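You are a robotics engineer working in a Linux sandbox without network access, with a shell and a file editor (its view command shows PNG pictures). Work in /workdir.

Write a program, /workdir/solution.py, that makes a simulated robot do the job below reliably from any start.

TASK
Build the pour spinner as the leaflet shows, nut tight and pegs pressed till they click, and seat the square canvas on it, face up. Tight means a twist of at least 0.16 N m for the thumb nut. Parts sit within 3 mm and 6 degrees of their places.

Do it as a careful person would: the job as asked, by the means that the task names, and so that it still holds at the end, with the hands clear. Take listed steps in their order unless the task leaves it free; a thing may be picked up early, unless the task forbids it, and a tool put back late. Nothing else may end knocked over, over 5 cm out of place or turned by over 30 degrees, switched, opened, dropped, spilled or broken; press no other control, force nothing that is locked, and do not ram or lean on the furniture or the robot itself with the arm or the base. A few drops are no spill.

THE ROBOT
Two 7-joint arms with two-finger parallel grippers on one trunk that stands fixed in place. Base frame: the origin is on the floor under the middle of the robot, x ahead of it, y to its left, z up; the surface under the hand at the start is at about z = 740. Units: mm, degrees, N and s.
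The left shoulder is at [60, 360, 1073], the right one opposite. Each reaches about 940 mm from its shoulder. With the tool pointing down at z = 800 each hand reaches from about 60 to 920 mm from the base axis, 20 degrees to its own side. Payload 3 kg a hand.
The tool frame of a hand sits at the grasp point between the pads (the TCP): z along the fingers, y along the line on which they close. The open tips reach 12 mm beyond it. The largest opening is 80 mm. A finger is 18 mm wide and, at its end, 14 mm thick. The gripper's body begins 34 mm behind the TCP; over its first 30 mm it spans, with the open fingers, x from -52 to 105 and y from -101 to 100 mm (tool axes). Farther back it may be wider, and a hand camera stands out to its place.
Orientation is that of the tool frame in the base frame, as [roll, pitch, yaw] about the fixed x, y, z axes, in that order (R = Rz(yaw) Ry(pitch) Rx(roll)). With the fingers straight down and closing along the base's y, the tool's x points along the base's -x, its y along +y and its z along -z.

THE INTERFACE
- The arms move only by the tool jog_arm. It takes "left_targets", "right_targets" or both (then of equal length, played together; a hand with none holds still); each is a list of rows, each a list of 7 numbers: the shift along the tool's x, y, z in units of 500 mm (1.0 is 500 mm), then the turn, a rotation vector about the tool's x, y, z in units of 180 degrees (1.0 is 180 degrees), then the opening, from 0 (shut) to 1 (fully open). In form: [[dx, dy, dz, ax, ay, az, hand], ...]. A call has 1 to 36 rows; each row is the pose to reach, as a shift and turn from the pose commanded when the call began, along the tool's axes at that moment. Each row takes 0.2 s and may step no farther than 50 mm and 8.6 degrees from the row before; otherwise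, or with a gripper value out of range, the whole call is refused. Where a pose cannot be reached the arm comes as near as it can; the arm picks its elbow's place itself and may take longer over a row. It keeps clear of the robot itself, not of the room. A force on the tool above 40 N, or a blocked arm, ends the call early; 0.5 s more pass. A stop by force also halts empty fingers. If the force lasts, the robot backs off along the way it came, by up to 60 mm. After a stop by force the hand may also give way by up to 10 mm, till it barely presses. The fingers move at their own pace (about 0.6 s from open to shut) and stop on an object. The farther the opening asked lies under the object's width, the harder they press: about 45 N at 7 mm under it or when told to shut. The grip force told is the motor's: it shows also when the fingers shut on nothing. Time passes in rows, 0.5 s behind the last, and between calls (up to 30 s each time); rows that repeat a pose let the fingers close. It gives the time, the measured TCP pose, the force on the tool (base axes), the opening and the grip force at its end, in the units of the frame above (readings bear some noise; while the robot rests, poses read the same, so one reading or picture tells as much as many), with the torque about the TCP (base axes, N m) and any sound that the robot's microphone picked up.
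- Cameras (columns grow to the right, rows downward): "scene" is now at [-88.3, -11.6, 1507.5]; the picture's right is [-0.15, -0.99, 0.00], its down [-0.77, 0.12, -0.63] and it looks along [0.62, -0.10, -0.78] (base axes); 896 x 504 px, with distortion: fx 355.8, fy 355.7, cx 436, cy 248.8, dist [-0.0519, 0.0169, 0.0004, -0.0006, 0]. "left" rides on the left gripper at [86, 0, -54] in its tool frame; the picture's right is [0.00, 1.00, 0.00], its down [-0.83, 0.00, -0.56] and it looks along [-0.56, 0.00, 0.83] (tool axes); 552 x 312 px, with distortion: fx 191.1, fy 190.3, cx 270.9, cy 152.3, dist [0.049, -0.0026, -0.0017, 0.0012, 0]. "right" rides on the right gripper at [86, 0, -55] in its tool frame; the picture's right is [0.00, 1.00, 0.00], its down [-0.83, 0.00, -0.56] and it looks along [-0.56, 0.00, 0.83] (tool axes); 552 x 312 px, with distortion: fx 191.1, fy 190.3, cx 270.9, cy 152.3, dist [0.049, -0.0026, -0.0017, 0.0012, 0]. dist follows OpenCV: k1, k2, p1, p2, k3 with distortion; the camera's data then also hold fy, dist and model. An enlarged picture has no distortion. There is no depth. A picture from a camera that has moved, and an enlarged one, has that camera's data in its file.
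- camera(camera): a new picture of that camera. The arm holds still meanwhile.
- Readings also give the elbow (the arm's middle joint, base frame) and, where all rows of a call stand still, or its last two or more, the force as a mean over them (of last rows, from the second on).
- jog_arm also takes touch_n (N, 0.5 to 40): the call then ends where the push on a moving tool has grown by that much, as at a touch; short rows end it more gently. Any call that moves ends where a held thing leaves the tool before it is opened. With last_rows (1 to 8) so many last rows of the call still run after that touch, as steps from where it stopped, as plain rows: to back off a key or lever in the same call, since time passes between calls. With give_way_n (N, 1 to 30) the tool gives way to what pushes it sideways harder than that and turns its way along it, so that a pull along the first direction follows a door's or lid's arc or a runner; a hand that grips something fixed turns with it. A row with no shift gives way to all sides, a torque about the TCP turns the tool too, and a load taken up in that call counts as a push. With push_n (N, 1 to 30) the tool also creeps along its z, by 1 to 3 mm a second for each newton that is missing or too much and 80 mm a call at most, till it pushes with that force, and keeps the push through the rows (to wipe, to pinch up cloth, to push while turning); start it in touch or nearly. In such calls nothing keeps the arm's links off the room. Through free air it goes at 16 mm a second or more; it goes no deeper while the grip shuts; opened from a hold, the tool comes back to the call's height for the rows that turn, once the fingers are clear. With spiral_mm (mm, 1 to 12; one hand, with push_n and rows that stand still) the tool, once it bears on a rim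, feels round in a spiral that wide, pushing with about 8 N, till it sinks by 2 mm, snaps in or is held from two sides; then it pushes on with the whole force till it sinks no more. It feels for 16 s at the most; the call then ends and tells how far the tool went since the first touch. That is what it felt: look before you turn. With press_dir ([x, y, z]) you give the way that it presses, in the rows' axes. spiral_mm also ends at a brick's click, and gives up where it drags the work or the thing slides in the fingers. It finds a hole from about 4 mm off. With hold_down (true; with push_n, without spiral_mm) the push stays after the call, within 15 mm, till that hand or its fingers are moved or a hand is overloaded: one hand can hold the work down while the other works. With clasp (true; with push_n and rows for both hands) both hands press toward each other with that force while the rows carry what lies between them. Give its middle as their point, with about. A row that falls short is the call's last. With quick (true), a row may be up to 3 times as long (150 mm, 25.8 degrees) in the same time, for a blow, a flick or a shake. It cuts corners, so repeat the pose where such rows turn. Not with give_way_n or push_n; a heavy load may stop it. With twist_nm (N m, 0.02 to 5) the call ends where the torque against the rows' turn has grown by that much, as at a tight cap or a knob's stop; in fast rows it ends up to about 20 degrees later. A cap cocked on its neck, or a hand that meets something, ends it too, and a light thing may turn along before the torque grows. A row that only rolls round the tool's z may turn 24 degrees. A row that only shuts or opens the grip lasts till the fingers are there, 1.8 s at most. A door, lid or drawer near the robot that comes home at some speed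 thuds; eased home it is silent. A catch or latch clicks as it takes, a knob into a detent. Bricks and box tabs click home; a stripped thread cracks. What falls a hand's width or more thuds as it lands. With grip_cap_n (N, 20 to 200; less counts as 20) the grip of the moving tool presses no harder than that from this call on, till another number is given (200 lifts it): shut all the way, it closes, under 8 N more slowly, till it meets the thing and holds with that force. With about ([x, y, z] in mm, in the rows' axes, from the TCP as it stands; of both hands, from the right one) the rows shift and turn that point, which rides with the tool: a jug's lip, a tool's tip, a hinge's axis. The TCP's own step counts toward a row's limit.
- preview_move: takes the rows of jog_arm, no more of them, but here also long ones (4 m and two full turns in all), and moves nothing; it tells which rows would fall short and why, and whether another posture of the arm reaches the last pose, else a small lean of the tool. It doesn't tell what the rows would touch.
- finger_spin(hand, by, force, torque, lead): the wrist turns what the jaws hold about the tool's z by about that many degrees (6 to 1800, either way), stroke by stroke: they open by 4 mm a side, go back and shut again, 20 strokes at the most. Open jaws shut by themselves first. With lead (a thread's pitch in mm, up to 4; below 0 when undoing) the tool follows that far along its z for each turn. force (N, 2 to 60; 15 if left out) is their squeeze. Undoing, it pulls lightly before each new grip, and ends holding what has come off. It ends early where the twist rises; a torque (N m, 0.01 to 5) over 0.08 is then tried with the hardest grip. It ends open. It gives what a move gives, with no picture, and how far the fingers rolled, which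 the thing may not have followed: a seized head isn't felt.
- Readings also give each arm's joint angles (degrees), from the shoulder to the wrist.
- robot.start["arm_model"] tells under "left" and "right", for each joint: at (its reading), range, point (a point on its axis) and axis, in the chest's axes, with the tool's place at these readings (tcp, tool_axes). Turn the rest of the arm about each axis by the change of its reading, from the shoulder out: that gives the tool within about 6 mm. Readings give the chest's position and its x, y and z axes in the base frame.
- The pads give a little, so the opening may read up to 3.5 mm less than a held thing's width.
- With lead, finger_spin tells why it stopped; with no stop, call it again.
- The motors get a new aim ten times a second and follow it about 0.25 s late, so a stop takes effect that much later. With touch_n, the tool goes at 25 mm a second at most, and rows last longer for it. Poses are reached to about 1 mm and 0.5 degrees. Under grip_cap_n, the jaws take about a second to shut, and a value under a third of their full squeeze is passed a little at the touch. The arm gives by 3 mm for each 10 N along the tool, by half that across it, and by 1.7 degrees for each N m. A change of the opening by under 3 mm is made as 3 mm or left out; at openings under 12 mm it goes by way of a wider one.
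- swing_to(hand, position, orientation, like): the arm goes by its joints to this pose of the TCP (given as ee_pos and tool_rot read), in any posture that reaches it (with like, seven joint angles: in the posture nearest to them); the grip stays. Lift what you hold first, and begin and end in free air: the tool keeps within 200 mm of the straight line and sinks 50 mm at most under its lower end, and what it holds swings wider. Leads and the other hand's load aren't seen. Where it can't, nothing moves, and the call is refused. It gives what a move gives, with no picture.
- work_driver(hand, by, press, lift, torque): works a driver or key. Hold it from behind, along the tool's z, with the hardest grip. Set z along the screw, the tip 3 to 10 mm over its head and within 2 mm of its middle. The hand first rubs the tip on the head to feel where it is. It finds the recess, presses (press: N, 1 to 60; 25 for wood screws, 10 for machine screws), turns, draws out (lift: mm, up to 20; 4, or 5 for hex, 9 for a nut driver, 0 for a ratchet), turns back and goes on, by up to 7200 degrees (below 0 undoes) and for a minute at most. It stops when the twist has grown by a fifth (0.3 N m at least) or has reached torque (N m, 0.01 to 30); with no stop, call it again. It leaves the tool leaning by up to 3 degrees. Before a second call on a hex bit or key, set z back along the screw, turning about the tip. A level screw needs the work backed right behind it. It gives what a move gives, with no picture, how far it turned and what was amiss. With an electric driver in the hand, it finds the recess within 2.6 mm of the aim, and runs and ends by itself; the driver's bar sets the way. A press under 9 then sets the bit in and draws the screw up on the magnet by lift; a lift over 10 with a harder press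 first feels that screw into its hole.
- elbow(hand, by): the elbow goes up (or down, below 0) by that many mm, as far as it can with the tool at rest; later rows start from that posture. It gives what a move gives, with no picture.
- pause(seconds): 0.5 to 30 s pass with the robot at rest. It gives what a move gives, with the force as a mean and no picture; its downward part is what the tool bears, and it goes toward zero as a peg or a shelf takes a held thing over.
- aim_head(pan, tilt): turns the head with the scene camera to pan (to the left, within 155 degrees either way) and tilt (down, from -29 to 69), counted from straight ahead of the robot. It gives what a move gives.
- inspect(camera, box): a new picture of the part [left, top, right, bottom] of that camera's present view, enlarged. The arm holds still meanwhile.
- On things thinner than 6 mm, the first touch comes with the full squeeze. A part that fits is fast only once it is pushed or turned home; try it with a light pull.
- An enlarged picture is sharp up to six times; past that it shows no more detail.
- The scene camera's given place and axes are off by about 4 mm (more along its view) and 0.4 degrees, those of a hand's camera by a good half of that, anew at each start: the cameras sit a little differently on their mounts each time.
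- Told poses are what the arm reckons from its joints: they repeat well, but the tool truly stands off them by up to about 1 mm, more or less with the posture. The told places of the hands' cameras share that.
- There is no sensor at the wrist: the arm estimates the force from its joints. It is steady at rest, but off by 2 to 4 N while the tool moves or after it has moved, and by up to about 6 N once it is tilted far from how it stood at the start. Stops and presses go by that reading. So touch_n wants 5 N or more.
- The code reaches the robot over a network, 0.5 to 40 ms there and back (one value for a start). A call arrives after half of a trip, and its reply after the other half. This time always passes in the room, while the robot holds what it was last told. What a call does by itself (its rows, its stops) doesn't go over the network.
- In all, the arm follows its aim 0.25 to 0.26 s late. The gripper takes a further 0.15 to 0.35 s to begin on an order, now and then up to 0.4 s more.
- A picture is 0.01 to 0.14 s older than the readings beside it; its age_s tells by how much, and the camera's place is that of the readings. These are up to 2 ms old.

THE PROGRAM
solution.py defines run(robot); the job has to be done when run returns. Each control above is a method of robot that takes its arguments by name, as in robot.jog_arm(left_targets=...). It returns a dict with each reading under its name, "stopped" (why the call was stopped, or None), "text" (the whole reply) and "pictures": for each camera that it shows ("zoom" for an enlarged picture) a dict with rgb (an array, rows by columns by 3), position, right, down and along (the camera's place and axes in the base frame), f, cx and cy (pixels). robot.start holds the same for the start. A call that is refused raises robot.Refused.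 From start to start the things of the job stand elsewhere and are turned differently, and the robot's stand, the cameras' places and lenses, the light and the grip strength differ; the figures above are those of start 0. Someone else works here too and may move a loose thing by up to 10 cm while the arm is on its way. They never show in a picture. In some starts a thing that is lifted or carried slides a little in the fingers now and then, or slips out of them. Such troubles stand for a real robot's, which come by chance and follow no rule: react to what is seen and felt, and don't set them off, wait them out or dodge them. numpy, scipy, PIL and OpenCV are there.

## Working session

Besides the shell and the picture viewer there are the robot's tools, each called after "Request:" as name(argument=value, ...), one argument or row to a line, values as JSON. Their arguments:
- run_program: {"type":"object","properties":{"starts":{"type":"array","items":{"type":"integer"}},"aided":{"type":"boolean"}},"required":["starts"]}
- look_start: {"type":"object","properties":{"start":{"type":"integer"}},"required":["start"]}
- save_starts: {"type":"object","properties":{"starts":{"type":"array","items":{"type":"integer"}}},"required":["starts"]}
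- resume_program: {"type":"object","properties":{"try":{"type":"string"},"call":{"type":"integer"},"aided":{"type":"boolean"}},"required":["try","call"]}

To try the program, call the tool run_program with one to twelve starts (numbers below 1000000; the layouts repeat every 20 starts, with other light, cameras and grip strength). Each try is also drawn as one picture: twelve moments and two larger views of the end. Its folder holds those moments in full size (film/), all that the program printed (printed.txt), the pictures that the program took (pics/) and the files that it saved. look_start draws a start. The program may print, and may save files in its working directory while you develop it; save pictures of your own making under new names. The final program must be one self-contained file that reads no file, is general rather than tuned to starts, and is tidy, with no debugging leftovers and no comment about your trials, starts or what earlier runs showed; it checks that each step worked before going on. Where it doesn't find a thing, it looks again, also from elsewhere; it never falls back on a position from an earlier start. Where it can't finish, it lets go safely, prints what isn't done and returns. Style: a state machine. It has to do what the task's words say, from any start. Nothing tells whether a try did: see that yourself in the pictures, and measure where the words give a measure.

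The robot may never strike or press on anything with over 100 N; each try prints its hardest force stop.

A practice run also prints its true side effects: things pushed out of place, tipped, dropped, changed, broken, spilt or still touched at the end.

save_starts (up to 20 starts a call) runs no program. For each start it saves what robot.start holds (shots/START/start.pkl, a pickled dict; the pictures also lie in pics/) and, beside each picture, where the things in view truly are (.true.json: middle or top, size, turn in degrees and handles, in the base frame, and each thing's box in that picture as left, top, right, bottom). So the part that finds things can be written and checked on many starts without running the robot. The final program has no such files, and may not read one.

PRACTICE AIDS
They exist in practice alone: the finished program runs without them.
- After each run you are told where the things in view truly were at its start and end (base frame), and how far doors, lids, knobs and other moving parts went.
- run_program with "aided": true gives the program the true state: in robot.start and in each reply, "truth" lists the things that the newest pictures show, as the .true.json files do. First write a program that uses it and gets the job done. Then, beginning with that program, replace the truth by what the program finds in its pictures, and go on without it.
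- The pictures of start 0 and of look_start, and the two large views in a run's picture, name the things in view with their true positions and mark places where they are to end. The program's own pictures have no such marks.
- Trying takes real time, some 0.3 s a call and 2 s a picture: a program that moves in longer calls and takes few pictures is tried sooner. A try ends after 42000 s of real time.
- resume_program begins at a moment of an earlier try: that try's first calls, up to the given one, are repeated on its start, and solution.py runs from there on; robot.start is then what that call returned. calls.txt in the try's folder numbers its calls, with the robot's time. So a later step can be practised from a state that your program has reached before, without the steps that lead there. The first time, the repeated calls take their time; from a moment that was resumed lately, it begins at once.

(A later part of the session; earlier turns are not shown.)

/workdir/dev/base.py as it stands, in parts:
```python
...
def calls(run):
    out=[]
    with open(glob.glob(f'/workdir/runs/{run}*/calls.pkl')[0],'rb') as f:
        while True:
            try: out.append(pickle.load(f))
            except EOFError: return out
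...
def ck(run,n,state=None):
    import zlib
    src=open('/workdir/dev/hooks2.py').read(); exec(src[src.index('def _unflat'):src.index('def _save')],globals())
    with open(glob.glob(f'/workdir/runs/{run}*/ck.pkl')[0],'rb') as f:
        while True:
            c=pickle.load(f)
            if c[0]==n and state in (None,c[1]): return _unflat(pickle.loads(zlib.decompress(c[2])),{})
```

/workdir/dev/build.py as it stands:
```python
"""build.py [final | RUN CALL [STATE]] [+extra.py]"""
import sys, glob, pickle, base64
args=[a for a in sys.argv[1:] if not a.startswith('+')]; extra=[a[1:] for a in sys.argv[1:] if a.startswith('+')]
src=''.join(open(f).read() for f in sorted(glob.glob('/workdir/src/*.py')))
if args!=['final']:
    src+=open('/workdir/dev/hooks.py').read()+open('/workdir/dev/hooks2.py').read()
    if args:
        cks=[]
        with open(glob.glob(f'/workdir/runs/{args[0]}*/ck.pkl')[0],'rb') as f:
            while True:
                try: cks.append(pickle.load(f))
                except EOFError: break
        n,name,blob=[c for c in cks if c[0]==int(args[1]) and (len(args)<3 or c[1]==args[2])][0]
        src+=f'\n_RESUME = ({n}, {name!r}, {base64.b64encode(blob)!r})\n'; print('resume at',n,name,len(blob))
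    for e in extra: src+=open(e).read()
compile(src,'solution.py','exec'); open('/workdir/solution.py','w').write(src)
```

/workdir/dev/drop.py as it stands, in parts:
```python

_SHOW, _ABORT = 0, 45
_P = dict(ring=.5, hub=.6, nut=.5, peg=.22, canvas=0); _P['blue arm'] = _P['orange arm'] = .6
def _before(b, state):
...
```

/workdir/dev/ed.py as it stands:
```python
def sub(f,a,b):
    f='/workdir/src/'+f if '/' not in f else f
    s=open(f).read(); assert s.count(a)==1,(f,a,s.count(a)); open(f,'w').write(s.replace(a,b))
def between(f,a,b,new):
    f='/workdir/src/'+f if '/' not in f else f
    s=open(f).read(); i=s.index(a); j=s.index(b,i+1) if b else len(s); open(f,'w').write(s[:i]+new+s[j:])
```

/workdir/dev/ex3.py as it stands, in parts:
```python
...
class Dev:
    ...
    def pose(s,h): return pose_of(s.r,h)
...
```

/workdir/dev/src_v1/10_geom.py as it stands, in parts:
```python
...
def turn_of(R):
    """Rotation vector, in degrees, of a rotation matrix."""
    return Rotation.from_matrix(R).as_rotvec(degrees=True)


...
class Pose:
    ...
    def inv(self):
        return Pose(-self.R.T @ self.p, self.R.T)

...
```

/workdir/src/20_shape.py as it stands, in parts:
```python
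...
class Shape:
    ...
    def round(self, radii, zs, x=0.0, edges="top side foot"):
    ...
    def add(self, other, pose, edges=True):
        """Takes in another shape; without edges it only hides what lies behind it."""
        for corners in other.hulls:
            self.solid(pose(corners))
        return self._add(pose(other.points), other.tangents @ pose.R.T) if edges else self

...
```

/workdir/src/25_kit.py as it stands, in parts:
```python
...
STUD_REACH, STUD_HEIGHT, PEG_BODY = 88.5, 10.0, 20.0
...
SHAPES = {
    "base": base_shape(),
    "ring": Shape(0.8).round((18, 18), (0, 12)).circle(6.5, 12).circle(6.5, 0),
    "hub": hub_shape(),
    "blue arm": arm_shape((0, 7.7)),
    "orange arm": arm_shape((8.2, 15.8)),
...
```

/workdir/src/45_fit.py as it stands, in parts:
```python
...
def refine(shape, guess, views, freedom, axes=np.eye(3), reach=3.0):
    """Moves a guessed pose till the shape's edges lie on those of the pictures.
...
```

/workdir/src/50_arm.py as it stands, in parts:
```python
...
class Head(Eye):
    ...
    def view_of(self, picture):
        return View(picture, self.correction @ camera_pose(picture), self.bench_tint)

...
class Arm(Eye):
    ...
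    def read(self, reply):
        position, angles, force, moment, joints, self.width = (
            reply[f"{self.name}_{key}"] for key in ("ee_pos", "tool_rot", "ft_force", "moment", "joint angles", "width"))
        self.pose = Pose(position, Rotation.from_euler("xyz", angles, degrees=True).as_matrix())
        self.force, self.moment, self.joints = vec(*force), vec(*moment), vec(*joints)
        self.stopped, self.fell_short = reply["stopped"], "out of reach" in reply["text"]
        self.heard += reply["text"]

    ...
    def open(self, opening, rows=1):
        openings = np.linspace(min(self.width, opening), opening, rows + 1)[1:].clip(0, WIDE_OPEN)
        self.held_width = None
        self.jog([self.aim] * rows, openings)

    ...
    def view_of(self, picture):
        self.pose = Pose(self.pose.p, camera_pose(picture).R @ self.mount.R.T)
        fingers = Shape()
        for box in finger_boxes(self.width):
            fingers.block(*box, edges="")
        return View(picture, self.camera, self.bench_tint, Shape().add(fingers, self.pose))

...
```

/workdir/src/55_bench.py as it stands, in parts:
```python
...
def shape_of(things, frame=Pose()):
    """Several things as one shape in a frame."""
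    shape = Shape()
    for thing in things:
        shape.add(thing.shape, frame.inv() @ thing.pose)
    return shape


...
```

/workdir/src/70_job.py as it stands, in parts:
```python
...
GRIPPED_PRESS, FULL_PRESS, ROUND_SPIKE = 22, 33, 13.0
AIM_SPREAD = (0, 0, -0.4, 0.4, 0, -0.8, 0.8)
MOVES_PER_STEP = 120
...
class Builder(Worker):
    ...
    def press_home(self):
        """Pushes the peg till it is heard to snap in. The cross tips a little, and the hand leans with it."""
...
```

```bash
cd /workdir && cat > dev/c4.py <<'E'
exec(open('/workdir/dev/base.py').read())
import re
for run in sys.argv[1:]:
    C=calls(run); L=open(f'/workdir/runs/{run}/dev.txt').read()
    for m in re.finditer(r'\[(\d+)\] == insert peg.*?== press_home.*?== (\w+)',L,re.S):
        n=int(m[1]); b=ck(run,n,'insert'); A=b.fitter; T=C[n][2]['truth']
        v=A.view_of(C[n][2]['pictures']['zoom']); v.cover.add(SHAPES['peg'],A.pose@b.grip,edges=False)
        k=max(k for k in range(n) if C[k][0]=='inspect'); A.read(C[k-1][2]); w=A.view_of(C[k][2]['pictures']['zoom']); w.cover.add(SHAPES['peg'],A.pose@b.grip,edges=False)
        axis=b.bench.base.pose; rotor=shape_of(b.bench.fitted,axis)
        f=refine(rotor,axis,[v,w],(3,3,3,3,3,3),reach=2)
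        carrier=min(b.bench.cross,key=lambda t:abs(t.pose.inv()(b.seat.p)[1])); s=np.sign(carrier.pose.inv()(b.seat.p)[0])
        stud=(f.pose@axis.inv()@carrier.pose)((s*STUD_REACH,0,16))
        print(run,n,m[2],'s=%.2f'%f.score,'rv',turn_of(f.pose.R).round(2),'stud-seat (tool)',((stud-b.seat.p)@A.pose.R).round(2),[(t['tilt'],t['foot_top_z']) for t in T if 'spinner arm' in t['name']])
E
python3 dev/c4.py 022_start66 021_start43 021_start44 021_start46
```

```text
022_start66 241 let_go s=0.89 rv [-0.18 -0.18  0.01] stud-seat (tool) [-0.94 -0.67  1.06] [(0, [792.0, 818.0]), (0, [792.0, 818.0])]
022_start66 403 let_go s=0.79 rv [-0.11 -0.31  0.04] stud-seat (tool) [-1.35 -0.17  1.22] [(0, [792.0, 818.0]), (0, [792.0, 818.0])]
022_start66 457 lift_off s=0.76 rv [0.02 0.04 0.02] stud-seat (tool) [-0.02  0.6   0.06] [(0, [792.0, 818.0]), (0, [792.0, 818.0])]
022_start66 476 lift_off s=0.81 rv [0.21 0.3  0.05] stud-seat (tool) [ 0.42  0.56 -0.31] [(0, [792.0, 818.0]), (0, [792.0, 818.0])]
022_start66 495 lift_off s=0.81 rv [0.24 0.36 0.08] stud-seat (tool) [ 0.42  0.54 -0.41] [(0, [792.0, 818.0]), (0, [792.0, 818.0])]
022_start66 511 lift_off s=0.82 rv [0.18 0.24 0.07] stud-seat (tool) [ 0.24  0.53 -0.41] [(0, [792.0, 818.0]), (0, [792.0, 818.0])]
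022_start66 564 lift_off s=0.81 rv [0.26 0.39 0.16] stud-seat (tool) [ 0.51  0.55 -0.44] [(0, [792.0, 818.0]), (0, [792.0, 818.0])]
022_start66 583 lift_off s=0.79 rv [0.23 0.26 0.05] stud-seat (tool) [ 0.15  0.5  -0.33] [(0, [792.0, 818.0]), (0, [792.0, 818.0])]
022_start66 601 let_go s=0.81 rv [0.21 0.25 0.11] stud-seat (tool) [ 0.51  0.54 -0.45] [(0, [792.0, 818.0]), (0, [792.0, 818.0])]
022_start66 780 let_go s=0.79 rv [0.   0.36 0.03] stud-seat (tool) [-0.6  -0.01  0.7 ] [(0, [792.0, 818.0]), (0, [792.0, 818.0])]
021_start43 198 let_go s=0.66 rv [-0.69  0.42  0.77] stud-seat (tool) [-1.24  0.07  1.63] [(0, [792.0, 818.0]), (0, [792.0, 818.0])]
021_start43 288 let_go s=0.76 rv [-0.81 -0.54 -0.12] stud-seat (tool) [-0.48  0.24  0.45] [(0, [792.0, 818.0]), (0, [792.0, 818.0])]
021_start43 334 lift_off s=0.77 rv [-0.12  0.3   0.01] stud-seat (tool) [ 0.48 -0.19 -0.52] [(0, [792.0, 818.0]), (0, [792.0, 818.0])]
021_start43 349 lift_off s=0.75 rv [ 0.09  0.51 -0.22] stud-seat (tool) [-0.08 -0.13 -0.11] [(0, [792.0, 818.0]), (0, [792.0, 818.0])]
021_start43 367 let_go s=0.70 rv [-0.39  0.52 -0.12] stud-seat (tool) [ 0.62 -0.12 -0.57] [(0, [792.0, 818.0]), (0, [792.0, 818.0])]
021_start43 429 let_go s=0.75 rv [-0.19  0.41 -0.  ] stud-seat (tool) [ 0.55  0.11 -0.49] [(0, [792.0, 818.0]), (0, [792.0, 818.0])]
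021_start44 189 let_go s=0.86 rv [-0.37  0.29  0.01] stud-seat (tool) [-0.9  -0.45  1.04] [(0, [792.0, 818.0]), (0, [792.0, 818.0])]
021_start44 231 let_go s=0.84 rv [-0.6  -1.07 -0.15] stud-seat (tool) [-0.63  0.13  0.93] [(0, [792.0, 818.0]), (0, [792.0, 818.0])]
021_start44 278 lift_off s=0.81 rv [ 0.21  0.4  -0.22] stud-seat (tool) [ 0.23  0.42 -0.21] [(0, [792.0, 818.0]), (0, [792.0, 818.0])]
021_start44 297 let_go s=0.79 rv [0.29 0.49 0.01] stud-seat (tool) [ 0.45  0.44 -0.3 ] [(0, [792.0, 818.0]), (0, [792.0, 818.0])]
021_start44 339 let_go s=0.76 rv [ 0.32 -0.15 -0.06] stud-seat (tool) [-0.16  0.02  0.27] [(0, [792.0, 818.0]), (0, [792.0, 818.0])]
021_start46 202 let_go s=0.83 rv [ 0.09 -0.37  0.02] stud-seat (tool) [-0.39 -0.11  0.45] [(0, [792.0, 818.0]), (0, [792.0, 818.0])]
021_start46 262 let_go s=0.77 rv [ 0.25 -0.8  -0.01] stud-seat (tool) [-0.48 -0.08  0.51] [(0, [792.0, 818.0]), (0, [792.0, 818.0])]
021_start46 316 let_go s=0.75 rv [-0.44 -0.18  0.1 ] stud-seat (tool) [ 0.62 -0.08 -0.65] [(0, [792.0, 818.0]), (0, [792.0, 818.0])]
021_start46 369 let_go s=0.79 rv [0.06 0.03 0.02] stud-seat (tool) [ 0.07 -0.02  0.08] [(0, [792.0, 818.0]), (0, [792.0, 818.0])]
```

```bash
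cd /workdir && python3 - <<'E'
exec(open('dev/ed.py').read())
sub('70_job.py','AIM_SPREAD = (0, 0, -0.4, 0.4, 0, -0.8, 0.8)','AIM_SPREAD = (0, 0, 0.4, -0.4, 0, 0.8, -0.8)')
sub('dev/drop.py','canvas=0)','canvas=.6)')
sub('dev/drop.py','_SHOW, _ABORT = 0, 45','_SHOW, _ABORT = 0, 24')
E
python3 dev/build.py +dev/drop.py && python3 -m pyflakes solution.py 2>/dev/null | head
```

```text
(no output)
```

Request:
run_program(
  starts=[62,63,64,65,66,67,68,69,80,81],
  aided=true,
)

```text
start 62: the program ran to its end; ended at 1308 s after 623 calls; force stops 0; side effects: none; picture: runs/023_start62/film.png
truly, at the start (base frame, mm): thrust ring middle [456.0, 34.0, 746.0], turned 75.0 degrees; slotted hub middle [367.0, -168.0, 754.0], turned -87.0 degrees; blue spinner arm middle [606.0, 94.0, 753.0], turned 3.0 degrees; orange spinner arm middle [719.0, 148.0, 753.0], turned 0.0 degrees; square canvas middle [592.0, -260.0, 783.0], turned -87.0 degrees; thumb nut middle [587.0, 217.0, 747.0], turned 114.0 degrees; canvas peg middle [437.0, 129.0, 752.0], turned 66.0 degrees; canvas peg middle [495.0, 174.0, 752.0], turned 74.0 degrees; canvas peg middle [401.0, 26.0, 752.0], turned -34.0 degrees; canvas peg middle [501.0, -120.0, 752.0], turned 132.0 degrees; long whisk middle [635.0, 283.0, 841.0], turned -90.0 degrees; canvas rest middle [592.0, -260.0, 757.0], turned -87.0 degrees; battery cap middle [510.0, 285.0, 752.0], turned -90.0 degrees; red-tipped battery middle [635.0, 335.0, 771.0], turned -90.0 degrees; whisk holder middle [635.0, 330.0, 814.0], turned -90.0 degrees; green mixing beaker middle [510.0, 370.0, 779.0], turned -90.0 degrees
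truly, at the end (base frame, mm): thrust ring middle [610.0, -40.0, 770.0], turned 116.0 degrees; slotted hub middle [610.0, -41.0, 790.0], turned -137.0 degrees; blue spinner arm middle [606.0, 94.0, 753.0], turned 3.0 degrees; orange spinner arm middle [719.0, 148.0, 753.0], turned 0.0 degrees; square canvas middle [592.0, -260.0, 783.0], turned -87.0 degrees; thumb nut middle [587.0, 217.0, 747.0], turned 114.0 degrees; canvas peg middle [437.0, 129.0, 752.0], turned 66.0 degrees; canvas peg middle [495.0, 174.0, 752.0], turned 74.0 degrees; canvas peg middle [401.0, 26.0, 752.0], turned -34.0 degrees; canvas peg middle [501.0, -120.0, 752.0], turned 132.0 degrees; green mixing beaker middle [510.0, 370.0, 779.0], turned -90.0 degrees; mixer stand base middle [595.0, 524.0, 764.0], turned -90.0 degrees; mixer arm middle [485.0, 684.0, 750.0], turned -90.0 degrees; long whisk middle [635.0, 283.0, 841.0], turned -90.0 degrees; battery cap middle [510.0, 285.0, 752.0], turned -90.0 degrees; red-tipped battery middle [635.0, 380.0, 771.0], turned -90.0 degrees
Not fitted: hub, blue arm, orange arm, nut, peg, peg, peg, peg, canvas. Last trouble: a hub is not to be found.
steps done 1 cpu 380

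start 63: the program ran to its end; ended at 1846 s after 1075 calls; force stops 0; side effects: ps peg1 on the floor; picture: runs/023_start63/film.png
truly, at the start (base frame, mm): thrust ring middle [725.0, -84.0, 746.0], turned -39.0 degrees; slotted hub middle [412.0, -371.0, 754.0], turned 147.0 degrees; blue spinner arm middle [597.0, -10.0, 753.0], turned 11.0 degrees; orange spinner arm middle [701.0, 78.0, 753.0], turned -165.0 degrees; square canvas middle [606.0, -396.0, 783.0], turned -69.0 degrees; thumb nut middle [448.0, -39.0, 747.0], turned -128.0 degrees; canvas peg middle [527.0, 84.0, 752.0], turned 8.0 degrees; canvas peg middle [432.0, 81.0, 752.0], turned -125.0 degrees; canvas peg middle [484.0, -135.0, 752.0], turned 180.0 degrees; canvas peg middle [498.0, -201.0, 752.0], turned -71.0 degrees; long whisk middle [635.0, 183.0, 841.0], turned -90.0 degrees; red-tipped battery middle [635.0, 235.0, 771.0], turned -90.0 degrees; whisk holder middle [635.0, 230.0, 814.0], turned -90.0 degrees; red-tipped battery middle [635.0, 280.0, 771.0], turned -90.0 degrees; green mixing beaker middle [510.0, 270.0, 779.0], turned -90.0 degrees; battery cap middle [510.0, 185.0, 752.0], turned -90.0 degrees
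truly, at the end (base frame, mm): slotted hub middle [610.0, -140.0, 790.0], turned -135.0 degrees; blue spinner arm middle [610.0, -140.0, 805.0], turned 136.0 degrees; orange spinner arm middle [610.0, -141.0, 805.0], turned -134.0 degrees; square canvas middle [606.0, -396.0, 783.0], turned -69.0 degrees; thumb nut middle [610.0, -140.0, 817.0], turned -63.0 degrees; canvas peg middle [525.0, 51.0, 752.0], turned -58.0 degrees; canvas peg middle [484.0, -135.0, 752.0], turned 180.0 degrees; canvas peg middle [542.0, -600.0, 752.0], turned -160.0 degrees; mixer arm middle [485.0, 584.0, 750.0], turned -90.0 degrees; mixer stand base middle [595.0, 425.0, 764.0], turned -90.0 degrees; green mixing beaker middle [510.0, 270.0, 779.0], turned -90.0 degrees; canvas rest middle [606.0, -396.0, 757.0], turned -69.0 degrees; red-tipped battery middle [635.0, 280.0, 771.0], turned -90.0 degrees
Not fitted: nut, peg, peg, peg, peg, canvas. Last trouble: a peg is not to be found.
steps done 4 cpu 140

start 64: the program ran to its end; ended at 1725 s after 983 calls; force stops 0; side effects: none; picture: runs/023_start64/film.png
truly, at the start (base frame, mm): thrust ring middle [442.0, 115.0, 746.0], turned 33.0 degrees; slotted hub middle [359.0, -206.0, 754.0], turned -105.0 degrees; blue spinner arm middle [632.0, 27.0, 753.0], turned -5.0 degrees; orange spinner arm middle [622.0, 101.0, 753.0], turned -2.0 degrees; square canvas middle [686.0, -299.0, 783.0], turned -95.0 degrees; thumb nut middle [716.0, 155.0, 747.0], turned 29.0 degrees; canvas peg middle [539.0, -130.0, 752.0], turned -29.0 degrees; canvas peg middle [413.0, -64.0, 752.0], turned -69.0 degrees; canvas peg middle [555.0, -220.0, 752.0], turned 72.0 degrees; canvas peg middle [521.0, -50.0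, 752.0], turned -16.0 degrees; long whisk middle [685.0, 233.0, 841.0], turned -90.0 degrees; battery cap middle [560.0, 235.0, 752.0], turned -90.0 degrees; green mixing beaker middle [560.0, 320.0, 779.0], turned -90.0 degrees; red-tipped battery middle [685.0, 285.0, 771.0], turned -90.0 degrees; whisk holder middle [685.0, 280.0, 814.0], turned -90.0 degrees; red-tipped battery middle [685.0, 330.0, 771.0], turned -90.0 degrees
truly, at the end (base frame, mm): thrust ring middle [660.0, -90.0, 770.0], turned 82.0 degrees; slotted hub middle [660.0, -90.0, 790.0], turned -135.0 degrees; blue spinner arm middle [660.0, -91.0, 805.0], turned 135.0 degrees; orange spinner arm middle [660.0, -91.0, 805.0], turned -135.0 degrees; square canvas middle [686.0, -299.0, 783.0], turned -95.0 degrees; thumb nut middle [660.0, -90.0, 817.0], turned 59.0 degrees; canvas peg middle [722.0, -29.0, 823.0], turned -86.0 degrees; canvas peg middle [811.0, 86.0, 752.0], turned 176.0 degrees; canvas peg middle [598.0, -153.0, 823.0], turned 109.0 degrees; canvas peg middle [597.0, -29.0, 823.0], turned -11.0 degrees; mixer arm middle [535.0, 634.0, 750.0], turned -90.0 degrees; green mixing beaker middle [560.0, 320.0, 779.0], turned -90.0 degrees; mixer stand base middle [645.0, 474.0, 764.0], turned -90.0 degrees; battery cap middle [560.0, 235.0, 752.0], turned -90.0 degrees
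Not fitted: peg, canvas. Last trouble: a peg is not to be found.
steps done 8 cpu 120

start 65: the program ran to its end; ended at 1150 s after 604 calls; force stops 0; side effects: none; picture: runs/023_start65/film.png
truly, at the start (base frame, mm): thrust ring middle [513.0, 107.0, 746.0], turned -169.0 degrees; slotted hub middle [436.0, -265.0, 754.0], turned -165.0 degrees; blue spinner arm middle [686.0, 3.0, 753.0], turned -3.0 degrees; orange spinner arm middle [740.0, 90.0, 753.0], turned 2.0 degrees; square canvas middle [712.0, -378.0, 783.0], turned -120.0 degrees; thumb nut middle [594.0, 78.0, 747.0], turned 9.0 degrees; canvas peg middle [498.0, -124.0, 752.0], turned 50.0 degrees; canvas peg middle [522.0, -208.0, 752.0], turned 88.0 degrees; canvas peg middle [490.0, -54.0, 752.0], turned 15.0 degrees; canvas peg middle [551.0, -81.0, 752.0], turned -4.0 degrees; long whisk middle [735.0, 183.0, 841.0], turned -90.0 degrees; battery cap middle [610.0, 185.0, 752.0], turned -90.0 degrees; green mixing beaker middle [610.0, 270.0, 779.0], turned -90.0 degrees; red-tipped battery middle [735.0, 235.0, 771.0], turned -90.0 degrees; whisk holder middle [735.0, 230.0, 814.0], turned -90.0 degrees; red-tipped battery middle [735.0, 280.0, 771.0], turned -90.0 degrees
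truly, at the end (base frame, mm): blue spinner arm middle [710.0, -141.0, 805.0], turned 135.0 degrees; orange spinner arm middle [710.0, -141.0, 805.0], turned -136.0 degrees; square canvas middle [710.0, -140.0, 837.0], turned -90.0 degrees; mixer arm middle [585.0, 584.0, 750.0], turned -90.0 degrees; green mixing beaker middle [610.0, 270.0, 779.0], turned -90.0 degrees; mixer stand base middle [695.0, 425.0, 764.0], turned -90.0 degrees
steps done 10 cpu 182

start 66: the program ran to its end; ended at 2758 s after 1400 calls; force stops 0; side effects: none; picture: runs/023_start66/film.png
truly, at the start (base frame, mm): thrust ring middle [491.0, 193.0, 746.0], turned 173.0 degrees; slotted hub middle [478.0, -109.0, 754.0], turned 28.0 degrees; blue spinner arm middle [621.0, 106.0, 753.0], turned 6.0 degrees; orange spinner arm middle [344.0, -21.0, 753.0], turned 64.0 degrees; square canvas middle [590.0, -284.0, 783.0], turned -89.0 degrees; thumb nut middle [737.0, -23.0, 747.0], turned 27.0 degrees; canvas peg middle [448.0, 104.0, 752.0], turned 17.0 degrees; canvas peg middle [605.0, 180.0, 752.0], turned -99.0 degrees; canvas peg middle [602.0, 57.0, 752.0], turned 180.0 degrees; canvas peg middle [453.0, -312.0, 752.0], turned 132.0 degrees; long whisk middle [635.0, 283.0, 841.0], turned -90.0 degrees; canvas rest middle [590.0, -284.0, 757.0], turned -89.0 degrees; red-tipped battery middle [635.0, 335.0, 771.0], turned -90.0 degrees; whisk holder middle [635.0, 330.0, 814.0], turned -90.0 degrees; green mixing beaker middle [510.0, 370.0, 779.0], turned -90.0 degrees; battery cap middle [510.0, 285.0, 752.0], turned -90.0 degrees
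truly, at the end (base frame, mm): slotted hub middle [610.0, -40.0, 790.0], turned -45.0 degrees; blue spinner arm middle [610.0, -40.0, 805.0], turned 134.0 degrees; orange spinner arm middle [610.0, -40.0, 805.0], turned 45.0 degrees; square canvas middle [598.0, -200.0, 771.0], turned -88.0 degrees; thumb nut middle [610.0, -41.0, 817.0], turned -90.0 degrees; canvas peg middle [672.0, 23.0, 823.0], turned -152.0 degrees; canvas peg middle [548.0, -102.0, 823.0], turned 38.0 degrees; canvas peg middle [549.0, 23.0, 823.0], turned 155.0 degrees; canvas peg middle [671.0, -102.0, 823.0], turned -31.0 degrees; green mixing beaker middle [510.0, 370.0, 779.0], turned -90.0 degrees; mixer stand base middle [595.0, 524.0, 764.0], turned -90.0 degrees; mixer arm middle [485.0, 684.0, 750.0], turned -90.0 degrees; long whisk middle [635.0, 283.0, 841.0], turned -90.0 degrees; battery cap middle [510.0, 285.0, 752.0], turned -90.0 degrees; red-tipped battery middle [635.0, 380.0, 771.0], turned -90.0 degrees; red-tipped battery middle [635.0, 335.0, 771.0], turned -90.0 degrees
Not fitted: canvas. Last trouble: there is no room for the hand at the canvas.
steps done 9 cpu 694

start 67: the program ran to its end; ended at 1707 s after 968 calls; force stops 1, the hardest at 41 N; side effects: none; picture: runs/023_start67/film.png
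truly, at the start (base frame, mm): thrust ring middle [393.0, -126.0, 746.0], turned 87.0 degrees; slotted hub middle [426.0, 4.0, 754.0], turned 142.0 degrees; blue spinner arm middle [628.0, 9.0, 753.0], turned -4.0 degrees; orange spinner arm middle [684.0, 97.0, 753.0], turned 6.0 degrees; square canvas middle [624.0, -398.0, 783.0], turned -74.0 degrees; thumb nut middle [667.0, -255.0, 747.0], turned 140.0 degrees; canvas peg middle [452.0, -199.0, 752.0], turned 43.0 degrees; canvas peg middle [336.0, 41.0, 752.0], turned 83.0 degrees; canvas peg middle [530.0, -289.0, 752.0], turned 151.0 degrees; canvas peg middle [386.0, -210.0, 752.0], turned -160.0 degrees; long whisk middle [635.0, 183.0, 841.0], turned -90.0 degrees; battery cap middle [510.0, 185.0, 752.0], turned -90.0 degrees; green mixing beaker middle [510.0, 270.0, 779.0], turned -90.0 degrees; canvas rest middle [624.0, -398.0, 757.0], turned -74.0 degrees; whisk holder middle [635.0, 230.0, 814.0], turned -90.0 degrees; red-tipped battery middle [635.0, 235.0, 771.0], turned -90.0 degrees
truly, at the end (base frame, mm): slotted hub middle [610.0, -140.0, 790.0], turned -136.0 degrees; blue spinner arm middle [610.0, -140.0, 805.0], turned 133.0 degrees; orange spinner arm middle [610.0, -140.0, 805.0], turned 43.0 degrees; square canvas middle [610.0, -140.0, 837.0], turned -92.0 degrees; thumb nut middle [610.0, -140.0, 817.0], turned -116.0 degrees; canvas peg middle [545.0, -200.0, 823.0], turned 117.0 degrees; canvas peg middle [550.0, -76.0, 823.0], turned 43.0 degrees; canvas peg middle [670.0, -204.0, 823.0], turned 60.0 degrees; canvas peg middle [674.0, -81.0, 823.0], turned 49.0 degrees; mixer arm middle [485.0, 584.0, 750.0], turned -90.0 degrees; mixer stand base middle [595.0, 424.0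, 764.0], turned -90.0 degrees; green mixing beaker middle [510.0, 270.0, 779.0], turned -90.0 degrees; canvas rest middle [624.0, -402.0, 757.0], turned -74.0 degrees; red-tipped battery middle [635.0, 280.0, 771.0], turned -90.0 degrees
steps done 10 cpu 231

start 68: the program ran to its end; ended at 2970 s after 1498 calls; force stops 0; side effects: none; picture: runs/023_start68/film.png
truly, at the start (base frame, mm): thrust ring middle [728.0, -16.0, 746.0], turned 30.0 degrees; slotted hub middle [368.0, -46.0, 754.0], turned -113.0 degrees; blue spinner arm middle [617.0, 84.0, 753.0], turned -4.0 degrees; orange spinner arm middle [421.0, 117.0, 753.0], turned 110.0 degrees; square canvas middle [602.0, -269.0, 783.0], turned -112.0 degrees; thumb nut middle [586.0, 219.0, 747.0], turned -123.0 degrees; canvas peg middle [435.0, -103.0, 752.0], turned -89.0 degrees; canvas peg middle [665.0, 139.0, 752.0], turned -74.0 degrees; canvas peg middle [708.0, -108.0, 752.0], turned -90.0 degrees; canvas peg middle [487.0, -81.0, 752.0], turned -35.0 degrees; long whisk middle [635.0, 283.0, 841.0], turned -90.0 degrees; canvas rest middle [602.0, -269.0, 757.0], turned -112.0 degrees; spinner base middle [610.0, -40.0, 780.0], turned -90.0 degrees; whisk holder middle [635.0, 330.0, 814.0], turned -90.0 degrees; battery cap middle [510.0, 285.0, 752.0], turned -90.0 degrees; red-tipped battery middle [635.0, 335.0, 771.0], turned -90.0 degrees
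truly, at the end (base frame, mm): slotted hub middle [610.0, -39.0, 790.0], turned 135.0 degrees; blue spinner arm middle [610.0, -39.0, 805.0], turned 135.0 degrees; orange spinner arm middle [610.0, -39.0, 805.0], turned 45.0 degrees; square canvas middle [622.0, -200.0, 776.0], turned -98.0 degrees; thumb nut middle [610.0, -40.0, 817.0], turned -122.0 degrees; canvas peg middle [548.0, -101.0, 823.0], turned 159.0 degrees; canvas peg middle [672.0, -101.0, 823.0], turned 110.0 degrees; canvas peg middle [672.0, 23.0, 823.0], turned -128.0 degrees; canvas peg middle [548.0, 23.0, 823.0], turned 155.0 degrees; green mixing beaker middle [510.0, 370.0, 779.0], turned -90.0 degrees; mixer stand base middle [595.0, 525.0, 764.0], turned -90.0 degrees; mixer arm middle [485.0, 684.0, 750.0], turned -90.0 degrees; long whisk middle [635.0, 283.0, 841.0], turned -90.0 degrees; battery cap middle [510.0, 285.0, 752.0], turned -90.0 degrees; red-tipped battery middle [635.0, 380.0, 771.0], turned -90.0 degrees; red-tipped battery middle [635.0, 335.0, 771.0], turned -90.0 degrees
Not fitted: canvas. Last trouble: there is no room for the hand at the canvas.
steps done 9 cpu 873

start 69: the program ran to its end; ended at 1229 s after 747 calls; force stops 0; side effects: none; picture: runs/023_start69/film.png
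truly, at the start (base frame, mm): thrust ring middle [485.0, -205.0, 746.0], turned -84.0 degrees; slotted hub middle [486.0, 1.0, 754.0], turned -72.0 degrees; blue spinner arm middle [570.0, 98.0, 753.0], turned 3.0 degrees; orange spinner arm middle [629.0, 197.0, 753.0], turned -1.0 degrees; square canvas middle [624.0, -311.0, 783.0], turned -70.0 degrees; thumb nut middle [406.0, 107.0, 747.0], turned -178.0 degrees; canvas peg middle [364.0, 52.0, 752.0], turned -39.0 degrees; canvas peg middle [382.0, 162.0, 752.0], turned 150.0 degrees; canvas peg middle [549.0, -160.0, 752.0], turned -76.0 degrees; canvas peg middle [488.0, -93.0, 752.0], turned -72.0 degrees; long whisk middle [635.0, 283.0, 841.0], turned -90.0 degrees; canvas rest middle [624.0, -311.0, 757.0], turned -70.0 degrees; battery cap middle [510.0, 285.0, 752.0], turned -90.0 degrees; green mixing beaker middle [510.0, 370.0, 779.0], turned -90.0 degrees; red-tipped battery middle [635.0, 335.0, 771.0], turned -90.0 degrees; whisk holder middle [635.0, 330.0, 814.0], turned -90.0 degrees
truly, at the end (base frame, mm): thrust ring middle [610.0, -40.0, 770.0], turned -25.0 degrees; slotted hub middle [610.0, -41.0, 790.0], turned -49.0 degrees; blue spinner arm middle [609.0, -40.0, 805.0], turned 130.0 degrees; orange spinner arm middle [332.0, 19.0, 753.0], turned -93.0 degrees; square canvas middle [624.0, -311.0, 783.0], turned -70.0 degrees; thumb nut middle [405.0, 107.0, 747.0], turned -178.0 degrees; canvas peg middle [382.0, 162.0, 752.0], turned 150.0 degrees; canvas peg middle [304.0, -35.0, 754.0], turned -86.0 degrees; canvas peg middle [576.0, -514.0, 752.0], turned -141.0 degrees; green mixing beaker middle [510.0, 370.0, 779.0], turned -90.0 degrees; mixer stand base middle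 [595.0, 524.0, 764.0], turned -90.0 degrees; mixer arm middle [485.0, 684.0, 750.0], turned -90.0 degrees; long whisk middle [635.0, 283.0, 841.0], turned -90.0 degrees; battery cap middle [510.0, 285.0, 752.0], turned -90.0 degrees; red-tipped battery middle [635.0, 380.0, 771.0], turned -90.0 degrees; red-tipped battery middle [635.0, 335.0, 771.0], turned -90.0 degrees
Not fitted: orange arm, nut, peg, peg, peg, peg, canvas. Last trouble: a peg is not to be found.
steps done 3 cpu 113

start 80: the program ran to its end; ended at 1582 s after 808 calls; force stops 0; side effects: none; picture: runs/023_start80/film.png
truly, at the start (base frame, mm): thrust ring middle [392.0, 100.0, 746.0], turned 77.0 degrees; slotted hub middle [373.0, -226.0, 754.0], turned 141.0 degrees; blue spinner arm middle [567.0, 65.0, 753.0], turned -1.0 degrees; orange spinner arm middle [630.0, 115.0, 753.0], turned 3.0 degrees; square canvas middle [630.0, -332.0, 783.0], turned -93.0 degrees; thumb nut middle [488.0, -221.0, 747.0], turned -94.0 degrees; canvas peg middle [662.0, 168.0, 752.0], turned 112.0 degrees; canvas peg middle [356.0, -45.0, 752.0], turned 66.0 degrees; canvas peg middle [722.0, -133.0, 752.0], turned -120.0 degrees; canvas peg middle [461.0, -343.0, 752.0], turned 35.0 degrees; long whisk middle [635.0, 233.0, 841.0], turned -90.0 degrees; red-tipped battery middle [635.0, 285.0, 771.0], turned -90.0 degrees; whisk holder middle [635.0, 280.0, 814.0], turned -90.0 degrees; red-tipped battery middle [635.0, 330.0, 771.0], turned -90.0 degrees; green mixing beaker middle [510.0, 320.0, 779.0], turned -90.0 degrees; battery cap middle [510.0, 235.0, 752.0], turned -90.0 degrees
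truly, at the end (base frame, mm): slotted hub middle [610.0, -90.0, 790.0], turned 135.0 degrees; blue spinner arm middle [610.0, -91.0, 805.0], turned -46.0 degrees; orange spinner arm middle [610.0, -91.0, 805.0], turned -135.0 degrees; square canvas middle [633.0, -277.0, 779.0], turned -98.0 degrees; thumb nut middle [610.0, -90.0, 817.0], turned -109.0 degrees; canvas peg middle [549.0, -28.0, 823.0], turned 134.0 degrees; canvas peg middle [671.0, -154.0, 823.0], turned -30.0 degrees; canvas peg middle [672.0, -29.0, 823.0], turned 37.0 degrees; canvas peg middle [547.0, -153.0, 823.0], turned 56.0 degrees; mixer arm middle [485.0, 634.0, 750.0], turned -90.0 degrees; green mixing beaker middle [510.0, 320.0, 779.0], turned -90.0 degrees; mixer stand base middle [595.0, 474.0, 764.0], turned -90.0 degrees; long whisk middle [635.0, 233.0, 841.0], turned -90.0 degrees; red-tipped battery middle [635.0, 330.0, 771.0], turned -90.0 degrees; canvas rest middle [630.0, -332.0, 757.0], turned -93.0 degrees; battery cap middle [510.0, 235.0, 752.0], turned -90.0 degrees
Not fitted: canvas. Last trouble: there is no room for the hand at the canvas.
steps done 9 cpu 228

start 81: the program ran to its end; ended at 1901 s after 1093 calls; force stops 0; side effects: none; picture: runs/023_start81/film.png
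truly, at the start (base frame, mm): thrust ring middle [426.0, -182.0, 746.0], turned -27.0 degrees; slotted hub middle [499.0, -421.0, 754.0], turned -130.0 degrees; blue spinner arm middle [608.0, 3.0, 753.0], turned 3.0 degrees; orange spinner arm middle [568.0, 78.0, 753.0], turned 4.0 degrees; square canvas middle [647.0, -412.0, 783.0], turned -89.0 degrees; thumb nut middle [393.0, -326.0, 747.0], turned 157.0 degrees; canvas peg middle [444.0, -33.0, 752.0], turned 119.0 degrees; canvas peg middle [350.0, 16.0, 752.0], turned 69.0 degrees; canvas peg middle [617.0, -282.0, 752.0], turned 164.0 degrees; canvas peg middle [495.0, -263.0, 752.0], turned -26.0 degrees; canvas rest middle [647.0, -412.0, 757.0], turned -89.0 degrees; long whisk middle [635.0, 183.0, 841.0], turned -90.0 degrees; battery cap middle [510.0, 185.0, 752.0], turned -90.0 degrees; green mixing beaker middle [510.0, 270.0, 779.0], turned -90.0 degrees; spinner base middle [610.0, -140.0, 780.0], turned -90.0 degrees; whisk holder middle [635.0, 230.0, 814.0], turned -90.0 degrees
truly, at the end (base frame, mm): slotted hub middle [610.0, -141.0, 790.0], turned -45.0 degrees; blue spinner arm middle [609.0, -141.0, 805.0], turned 135.0 degrees; orange spinner arm middle [610.0, -141.0, 805.0], turned -135.0 degrees; square canvas middle [647.0, -412.0, 783.0], turned -89.0 degrees; thumb nut middle [610.0, -140.0, 817.0], turned -29.0 degrees; canvas peg middle [548.0, -79.0, 823.0], turned 151.0 degrees; canvas peg middle [350.0, 16.0, 752.0], turned 69.0 degrees; canvas peg middle [672.0, -79.0, 823.0], turned -178.0 degrees; canvas peg middle [477.0, -97.0, 754.0], turned 29.0 degrees; mixer arm middle [485.0, 584.0, 750.0], turned -90.0 degrees; mixer stand base middle [595.0, 425.0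, 764.0], turned -90.0 degrees; green mixing beaker middle [510.0, 270.0, 779.0], turned -90.0 degrees; canvas rest middle [647.0, -412.0, 757.0], turned -89.0 degrees; red-tipped battery middle [635.0, 280.0, 771.0], turned -90.0 degrees
Not fitted: peg, peg, peg, canvas. Last trouble: the peg does not sit on its pin.
steps done 6 cpu 325
```

```bash
cd /workdir; for s in 62 63 64 65 66 67 68 69 80 81; do echo "== $s"; grep -E "INJ|TROUBLE" runs/023_start$s/dev.txt | grep -v "slipped out" | sed -E 's/INJECTED/I/; s/TROUBLE/T/; s/\.[0-9]+//g; s/ +/ /g' | cut -c1-60 | head -22 | tr '\n' ';'; echo; done
```

```text
== 62
[56] I hub [609 -39 858];
== 63
[42] I ring [ 609 -140 842];[180] I blue arm [419 11 826. ];[203] I blue arm [360 113 827];[290] I blue arm [ 636 -112. 855. ];[347] I orange arm [625 101 920. ];[371] I orange arm [389 91 830];[643] I nut [515 -72 846];[849] I nut [460 -3 785];
== 64
[39] I ring [503 55 826];[120] I blue arm [635 -8 850];[166] I orange arm [687 -44 857];[225] I nut [679 -18 848];[286] I peg [465 46 823];[308] I peg [451 40 813];[400] I peg [597 -27 854];[471] I peg [465 1 784. ];
== 65
[77] I blue arm [679 -33. 850];[169] I nut [ 694. -108 854];[376] I peg [525 -41 821];[442] I canvas [ 677 -373 917];[520] I canvas [ 701 -219 878];
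== 66
[39] I ring [610. -40 858];[153] I nut [590 35 833];[227] I blue arm [665 19 845];[250] I blue arm [583 69 816];[299] I orange arm [638 -11 857];[469] I nut [ 463 -135 805];[551] I peg [364 89. 783];[593] I peg [421 47 784];[976] I canvas [ 594 -219 897];[1014] T there is no room for the hand at the canvas;[1052] T there is no room for the hand at the canvas;[1090] T there is no room for the hand at the canvas;[1129] T there is no room for the hand at the canvas;[1167] T there is no room for the hand at the canvas;[1205] T there is no room for the hand at the canvas;[1244] T there is no room for the hand at the canvas;[1282] T there is no room for the hand at the canvas;[1320] T there is no room for the hand at the canvas;[1359] T there is no room for the hand at the canvas;[1397] T there is no room for the hand at the canvas;
== 67
[39] I ring [ 609 -139 857];[61] I ring [403 50 806. ];[109] T the fingers met something on their way down;[188] I ring [ 610 -140. 857. ];[227] I hub [477 -36 828];[249] I hub [ 560 -101 850. ];[289] I nut [490 -39 789];[323] I peg [ 473 -185 799. ];[411] I orange arm [ 638 -112 857. ];[488] T the fingers met something on their way down;[539] T the fingers met something on their way down;[651] I peg [361. 60 801];[815] T the peg does not find its pin;
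== 68
[43] I ring [610 -39 839];[140] I hub [569 -40 854];[262] I peg [404 -65 788];[297] I blue arm [591 56 849];[350] I blue arm [542 171 830];[521] I nut [462 97 803. ];[626] I peg [469 73. 832];[648] I peg [ 642 -186 837];[772] I peg [373 32 800];[918] I canvas [ 581 -244 912];[955] T there is no room for the hand at the canvas;[994] T there is no room for the hand at the canvas;[1032] T there is no room for the hand at the canvas;[1071] T there is no room for the hand at the canvas;[1109] T there is no room for the hand at the canvas;[1148] T there is no room for the hand at the canvas;[1186] T there is no room for the hand at the canvas;[1225] T there is no room for the hand at the canvas;[1263] T there is no room for the hand at the canvas;[1302] T there is no room for the hand at the canvas;[1340] T there is no room for the hand at the canvas;[1379] T there is no room for the hand at the canvas;
== 69
[42] I ring [609 -39 841];[202] I blue arm [601 27 848];[326] I orange arm [635 49 857];
== 80
[39] I ring [611 -89 857];[78] I hub [ 519 -142. 844];[99] I hub [ 523 -141 837];[179] I orange arm [633 -3 858];[399] I peg [393 -9 802];[512] I peg [435 33. 785];[684] I canvas [ 601 -166 882];[736] I canvas [ 614. -401 839];[793] T there is no room for the hand at the canvas;[794] T there is no room for the hand at the canvas;[794] T there is no room for the hand at the canvas;[795] T there is no room for the hand at the canvas;[795] T there is no room for the hand at the canvas;[796] T there is no room for the hand at the canvas;[796] T there is no room for the hand at the canvas;[797] T there is no room for the hand at the canvas;[797] T there is no room for the hand at the canvas;[798] T there is no room for the hand at the canvas;[798] T there is no room for the hand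 at the canvas;[799] T there is no room for the hand at the canvas;[799] T there is no room for the hand at the canvas;[800] T there is no room for the hand at the canvas;
== 81
[81] I peg [463 -72 797];[117] I blue arm [587 -36 849];[142] I blue arm [524. 65. 819];[372] I nut [ 609 -139 858];[425] I nut [508 43 780];[464] I nut [554 -37 847];[511] I peg [431 55 825];[583] I peg [512 -87 847];[641] T the peg does not sit on its pin;[669] T the peg does not sit on its pin;[697] T the peg does not sit on its pin;[725] T the peg does not sit on its pin;[753] T the peg does not sit on its pin;[781] T the peg does not sit on its pin;[809] T the peg does not sit on its pin;[837] T the peg does not sit on its pin;[865] T the peg does not sit on its pin;[893] T the peg does not sit on its pin;[921] T the peg does not sit on its pin;[949] T the peg does not sit on its pin;[977] T the peg does not sit on its pin;[1005] T the peg does not sit on its pin;
```

```bash
cd /workdir && cat dev/sl.py; python3 dev/sl.py 017 019 021 | cut -c1-220
```

```text
import sys,glob,re,numpy as np
for run in sys.argv[1:]:
  for d in sorted(glob.glob(f'/workdir/runs/{run}*')):
    L=open(d+'/dev.txt').read().split('\n'); T={int(l.split()[0]):l for l in open(d+'/trace.txt')}
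    for i,l in enumerate(L):
        m=re.match(r'\[(\d+)\] TROUBLE the part slipped',l)
        if not m: continue
        n=int(m[1]); g=[x for x in L[:i] if '== grasp' in x or '== take_canvas' in x][-1]; k=int(g[1:g.index(']')])+3
        pos=lambda k:np.array(eval(re.findall(r'\[([-\d., ]+)\]',T[k])[0]))
        kind=re.search(r'== \w+ ([a-z ]+)',g)[1].strip()
        nx=next((x for x in L[i:] if '== grasp' in x),'')
        print(d[-7:],n,kind,'dt',round(float(T[n].split()[1])-float(T[k].split()[1]),1),'from',pos(k).round(),'at',pos(n).round(),re.findall(r'\] ([\d.]+ [\d.]+) \[',T[n]),re.findall(r'row \d+',T[n]),'->',nx[nx.find('[',2):][:60])
start20 226 peg dt 3.0 from [434.  32. 753.] at [523. -15. 850.] ['0.0 18.2'] ['row 7'] -> [361.62 -31.8  751.77] rv[ 86.4  56.4 -86.4]
start22 74 peg dt 1.3 from [ 497. -117.  757.] at [ 497. -117.  812.] ['0.0 29.5'] ['row 3'] -> [606.83  93.28 740.19] rv[0.  0.  2.6]
start23 55 hub dt 1.3 from [ 412. -372.  756.] at [ 413. -371.  811.] ['39.7 0.0'] ['row 3'] -> [ 411.91 -378.35  740.86] rv[-0.  -0.  63.4]
start23 287 peg dt 1.4 from [528.  84. 758.] at [528.  83. 813.] ['0.0 18.7'] ['row 3'] -> [432.88  45.17 752.91] rv[ 113.1   25.7 -113.1]
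start23 321 peg dt 1.2 from [455.   4. 755.] at [454.   3. 810.] ['0.0 20.7'] ['row 3'] -> [445.74  24.59 753.11] rv[-74.   66.1  74. ]
start25 117 nut dt 2.5 from [593.  78. 754.] at [614.  40. 822.] ['0.0 17.2'] ['row 4'] -> [629.97  42.54 754.26] rv[-102.2   40.2  102.2]
start25 133 nut dt 3.6 from [623.  50. 757.] at [508.  35. 799.] ['0.0 20.5'] ['row 8'] -> [578.77  32.63 739.93] rv[-0.  0. -0.]
start25 200 peg dt 4.1 from [426.  32. 754.] at [668. -44. 845.] ['0.0 19.7'] ['row 13'] -> [624.55 -27.22 739.89] rv[0. 0. 0.]
start25 264 peg dt 2.7 from [474. -11. 754.] at [517. -26. 822.] ['0.0 20.6'] ['row 6'] -> [497.88 -18.71 739.91] rv[0. 0. 0.]
start26 350 peg dt 4.8 from [421.  46. 756.] at [420.  46. 788.] ['0.0 22.1'] ['row 13'] -> [440.72 -55.66 739.12] rv[-0.  0.  0.]
start28 168 nut dt 4.5 from [586. 219. 756.] at [460.  84. 802.] ['0.0 15.8'] ['row 14'] -> [485.67 113.13 740.39] rv[-0.  0.  0.]
start28 422 peg dt 2.4 from [420.  42. 755.] at [468.  36. 833.] ['0.0 18.9'] ['row 4'] -> [429.33  43.79 740.4 ] rv[-0.  0.  0.]
start22 316 peg dt 2.4 from [417.  44. 755.] at [471.  13. 852.] ['0.0 28.7'] ['row 5'] -> [456.74  53.9  752.17] rv[-32.3  85.7  32.3]
start28 202 peg dt 1.3 from [400. -61. 754.] at [400. -61. 810.] ['0.0 17.0'] ['row 3'] -> [294.92 -49.69 752.55] rv[ 27.3  87.  -27.3]
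start28 357 peg dt 3.8 from [666. 136. 755.] at [468.  64. 807.] ['0.0 19.1'] ['row 11'] -> [449.99 114.29 763.39] rv[ 63.3 125.5 -24.3]
start43 391 peg dt 4.2 from [ 479. -135.  755.] at [470. -66. 817.] ['0.0 18.1'] ['row 13'] -> [559.37  34.14 752.06] rv[-79.   62.4  79. ]
start60 38 ring dt 4.9 from [392. 100. 755.] at [611. -90. 859.] ['0.0 31.8'] ['row 16'] -> [515.03  -6.56 741.13] rv[-0.  0.  0.]
```

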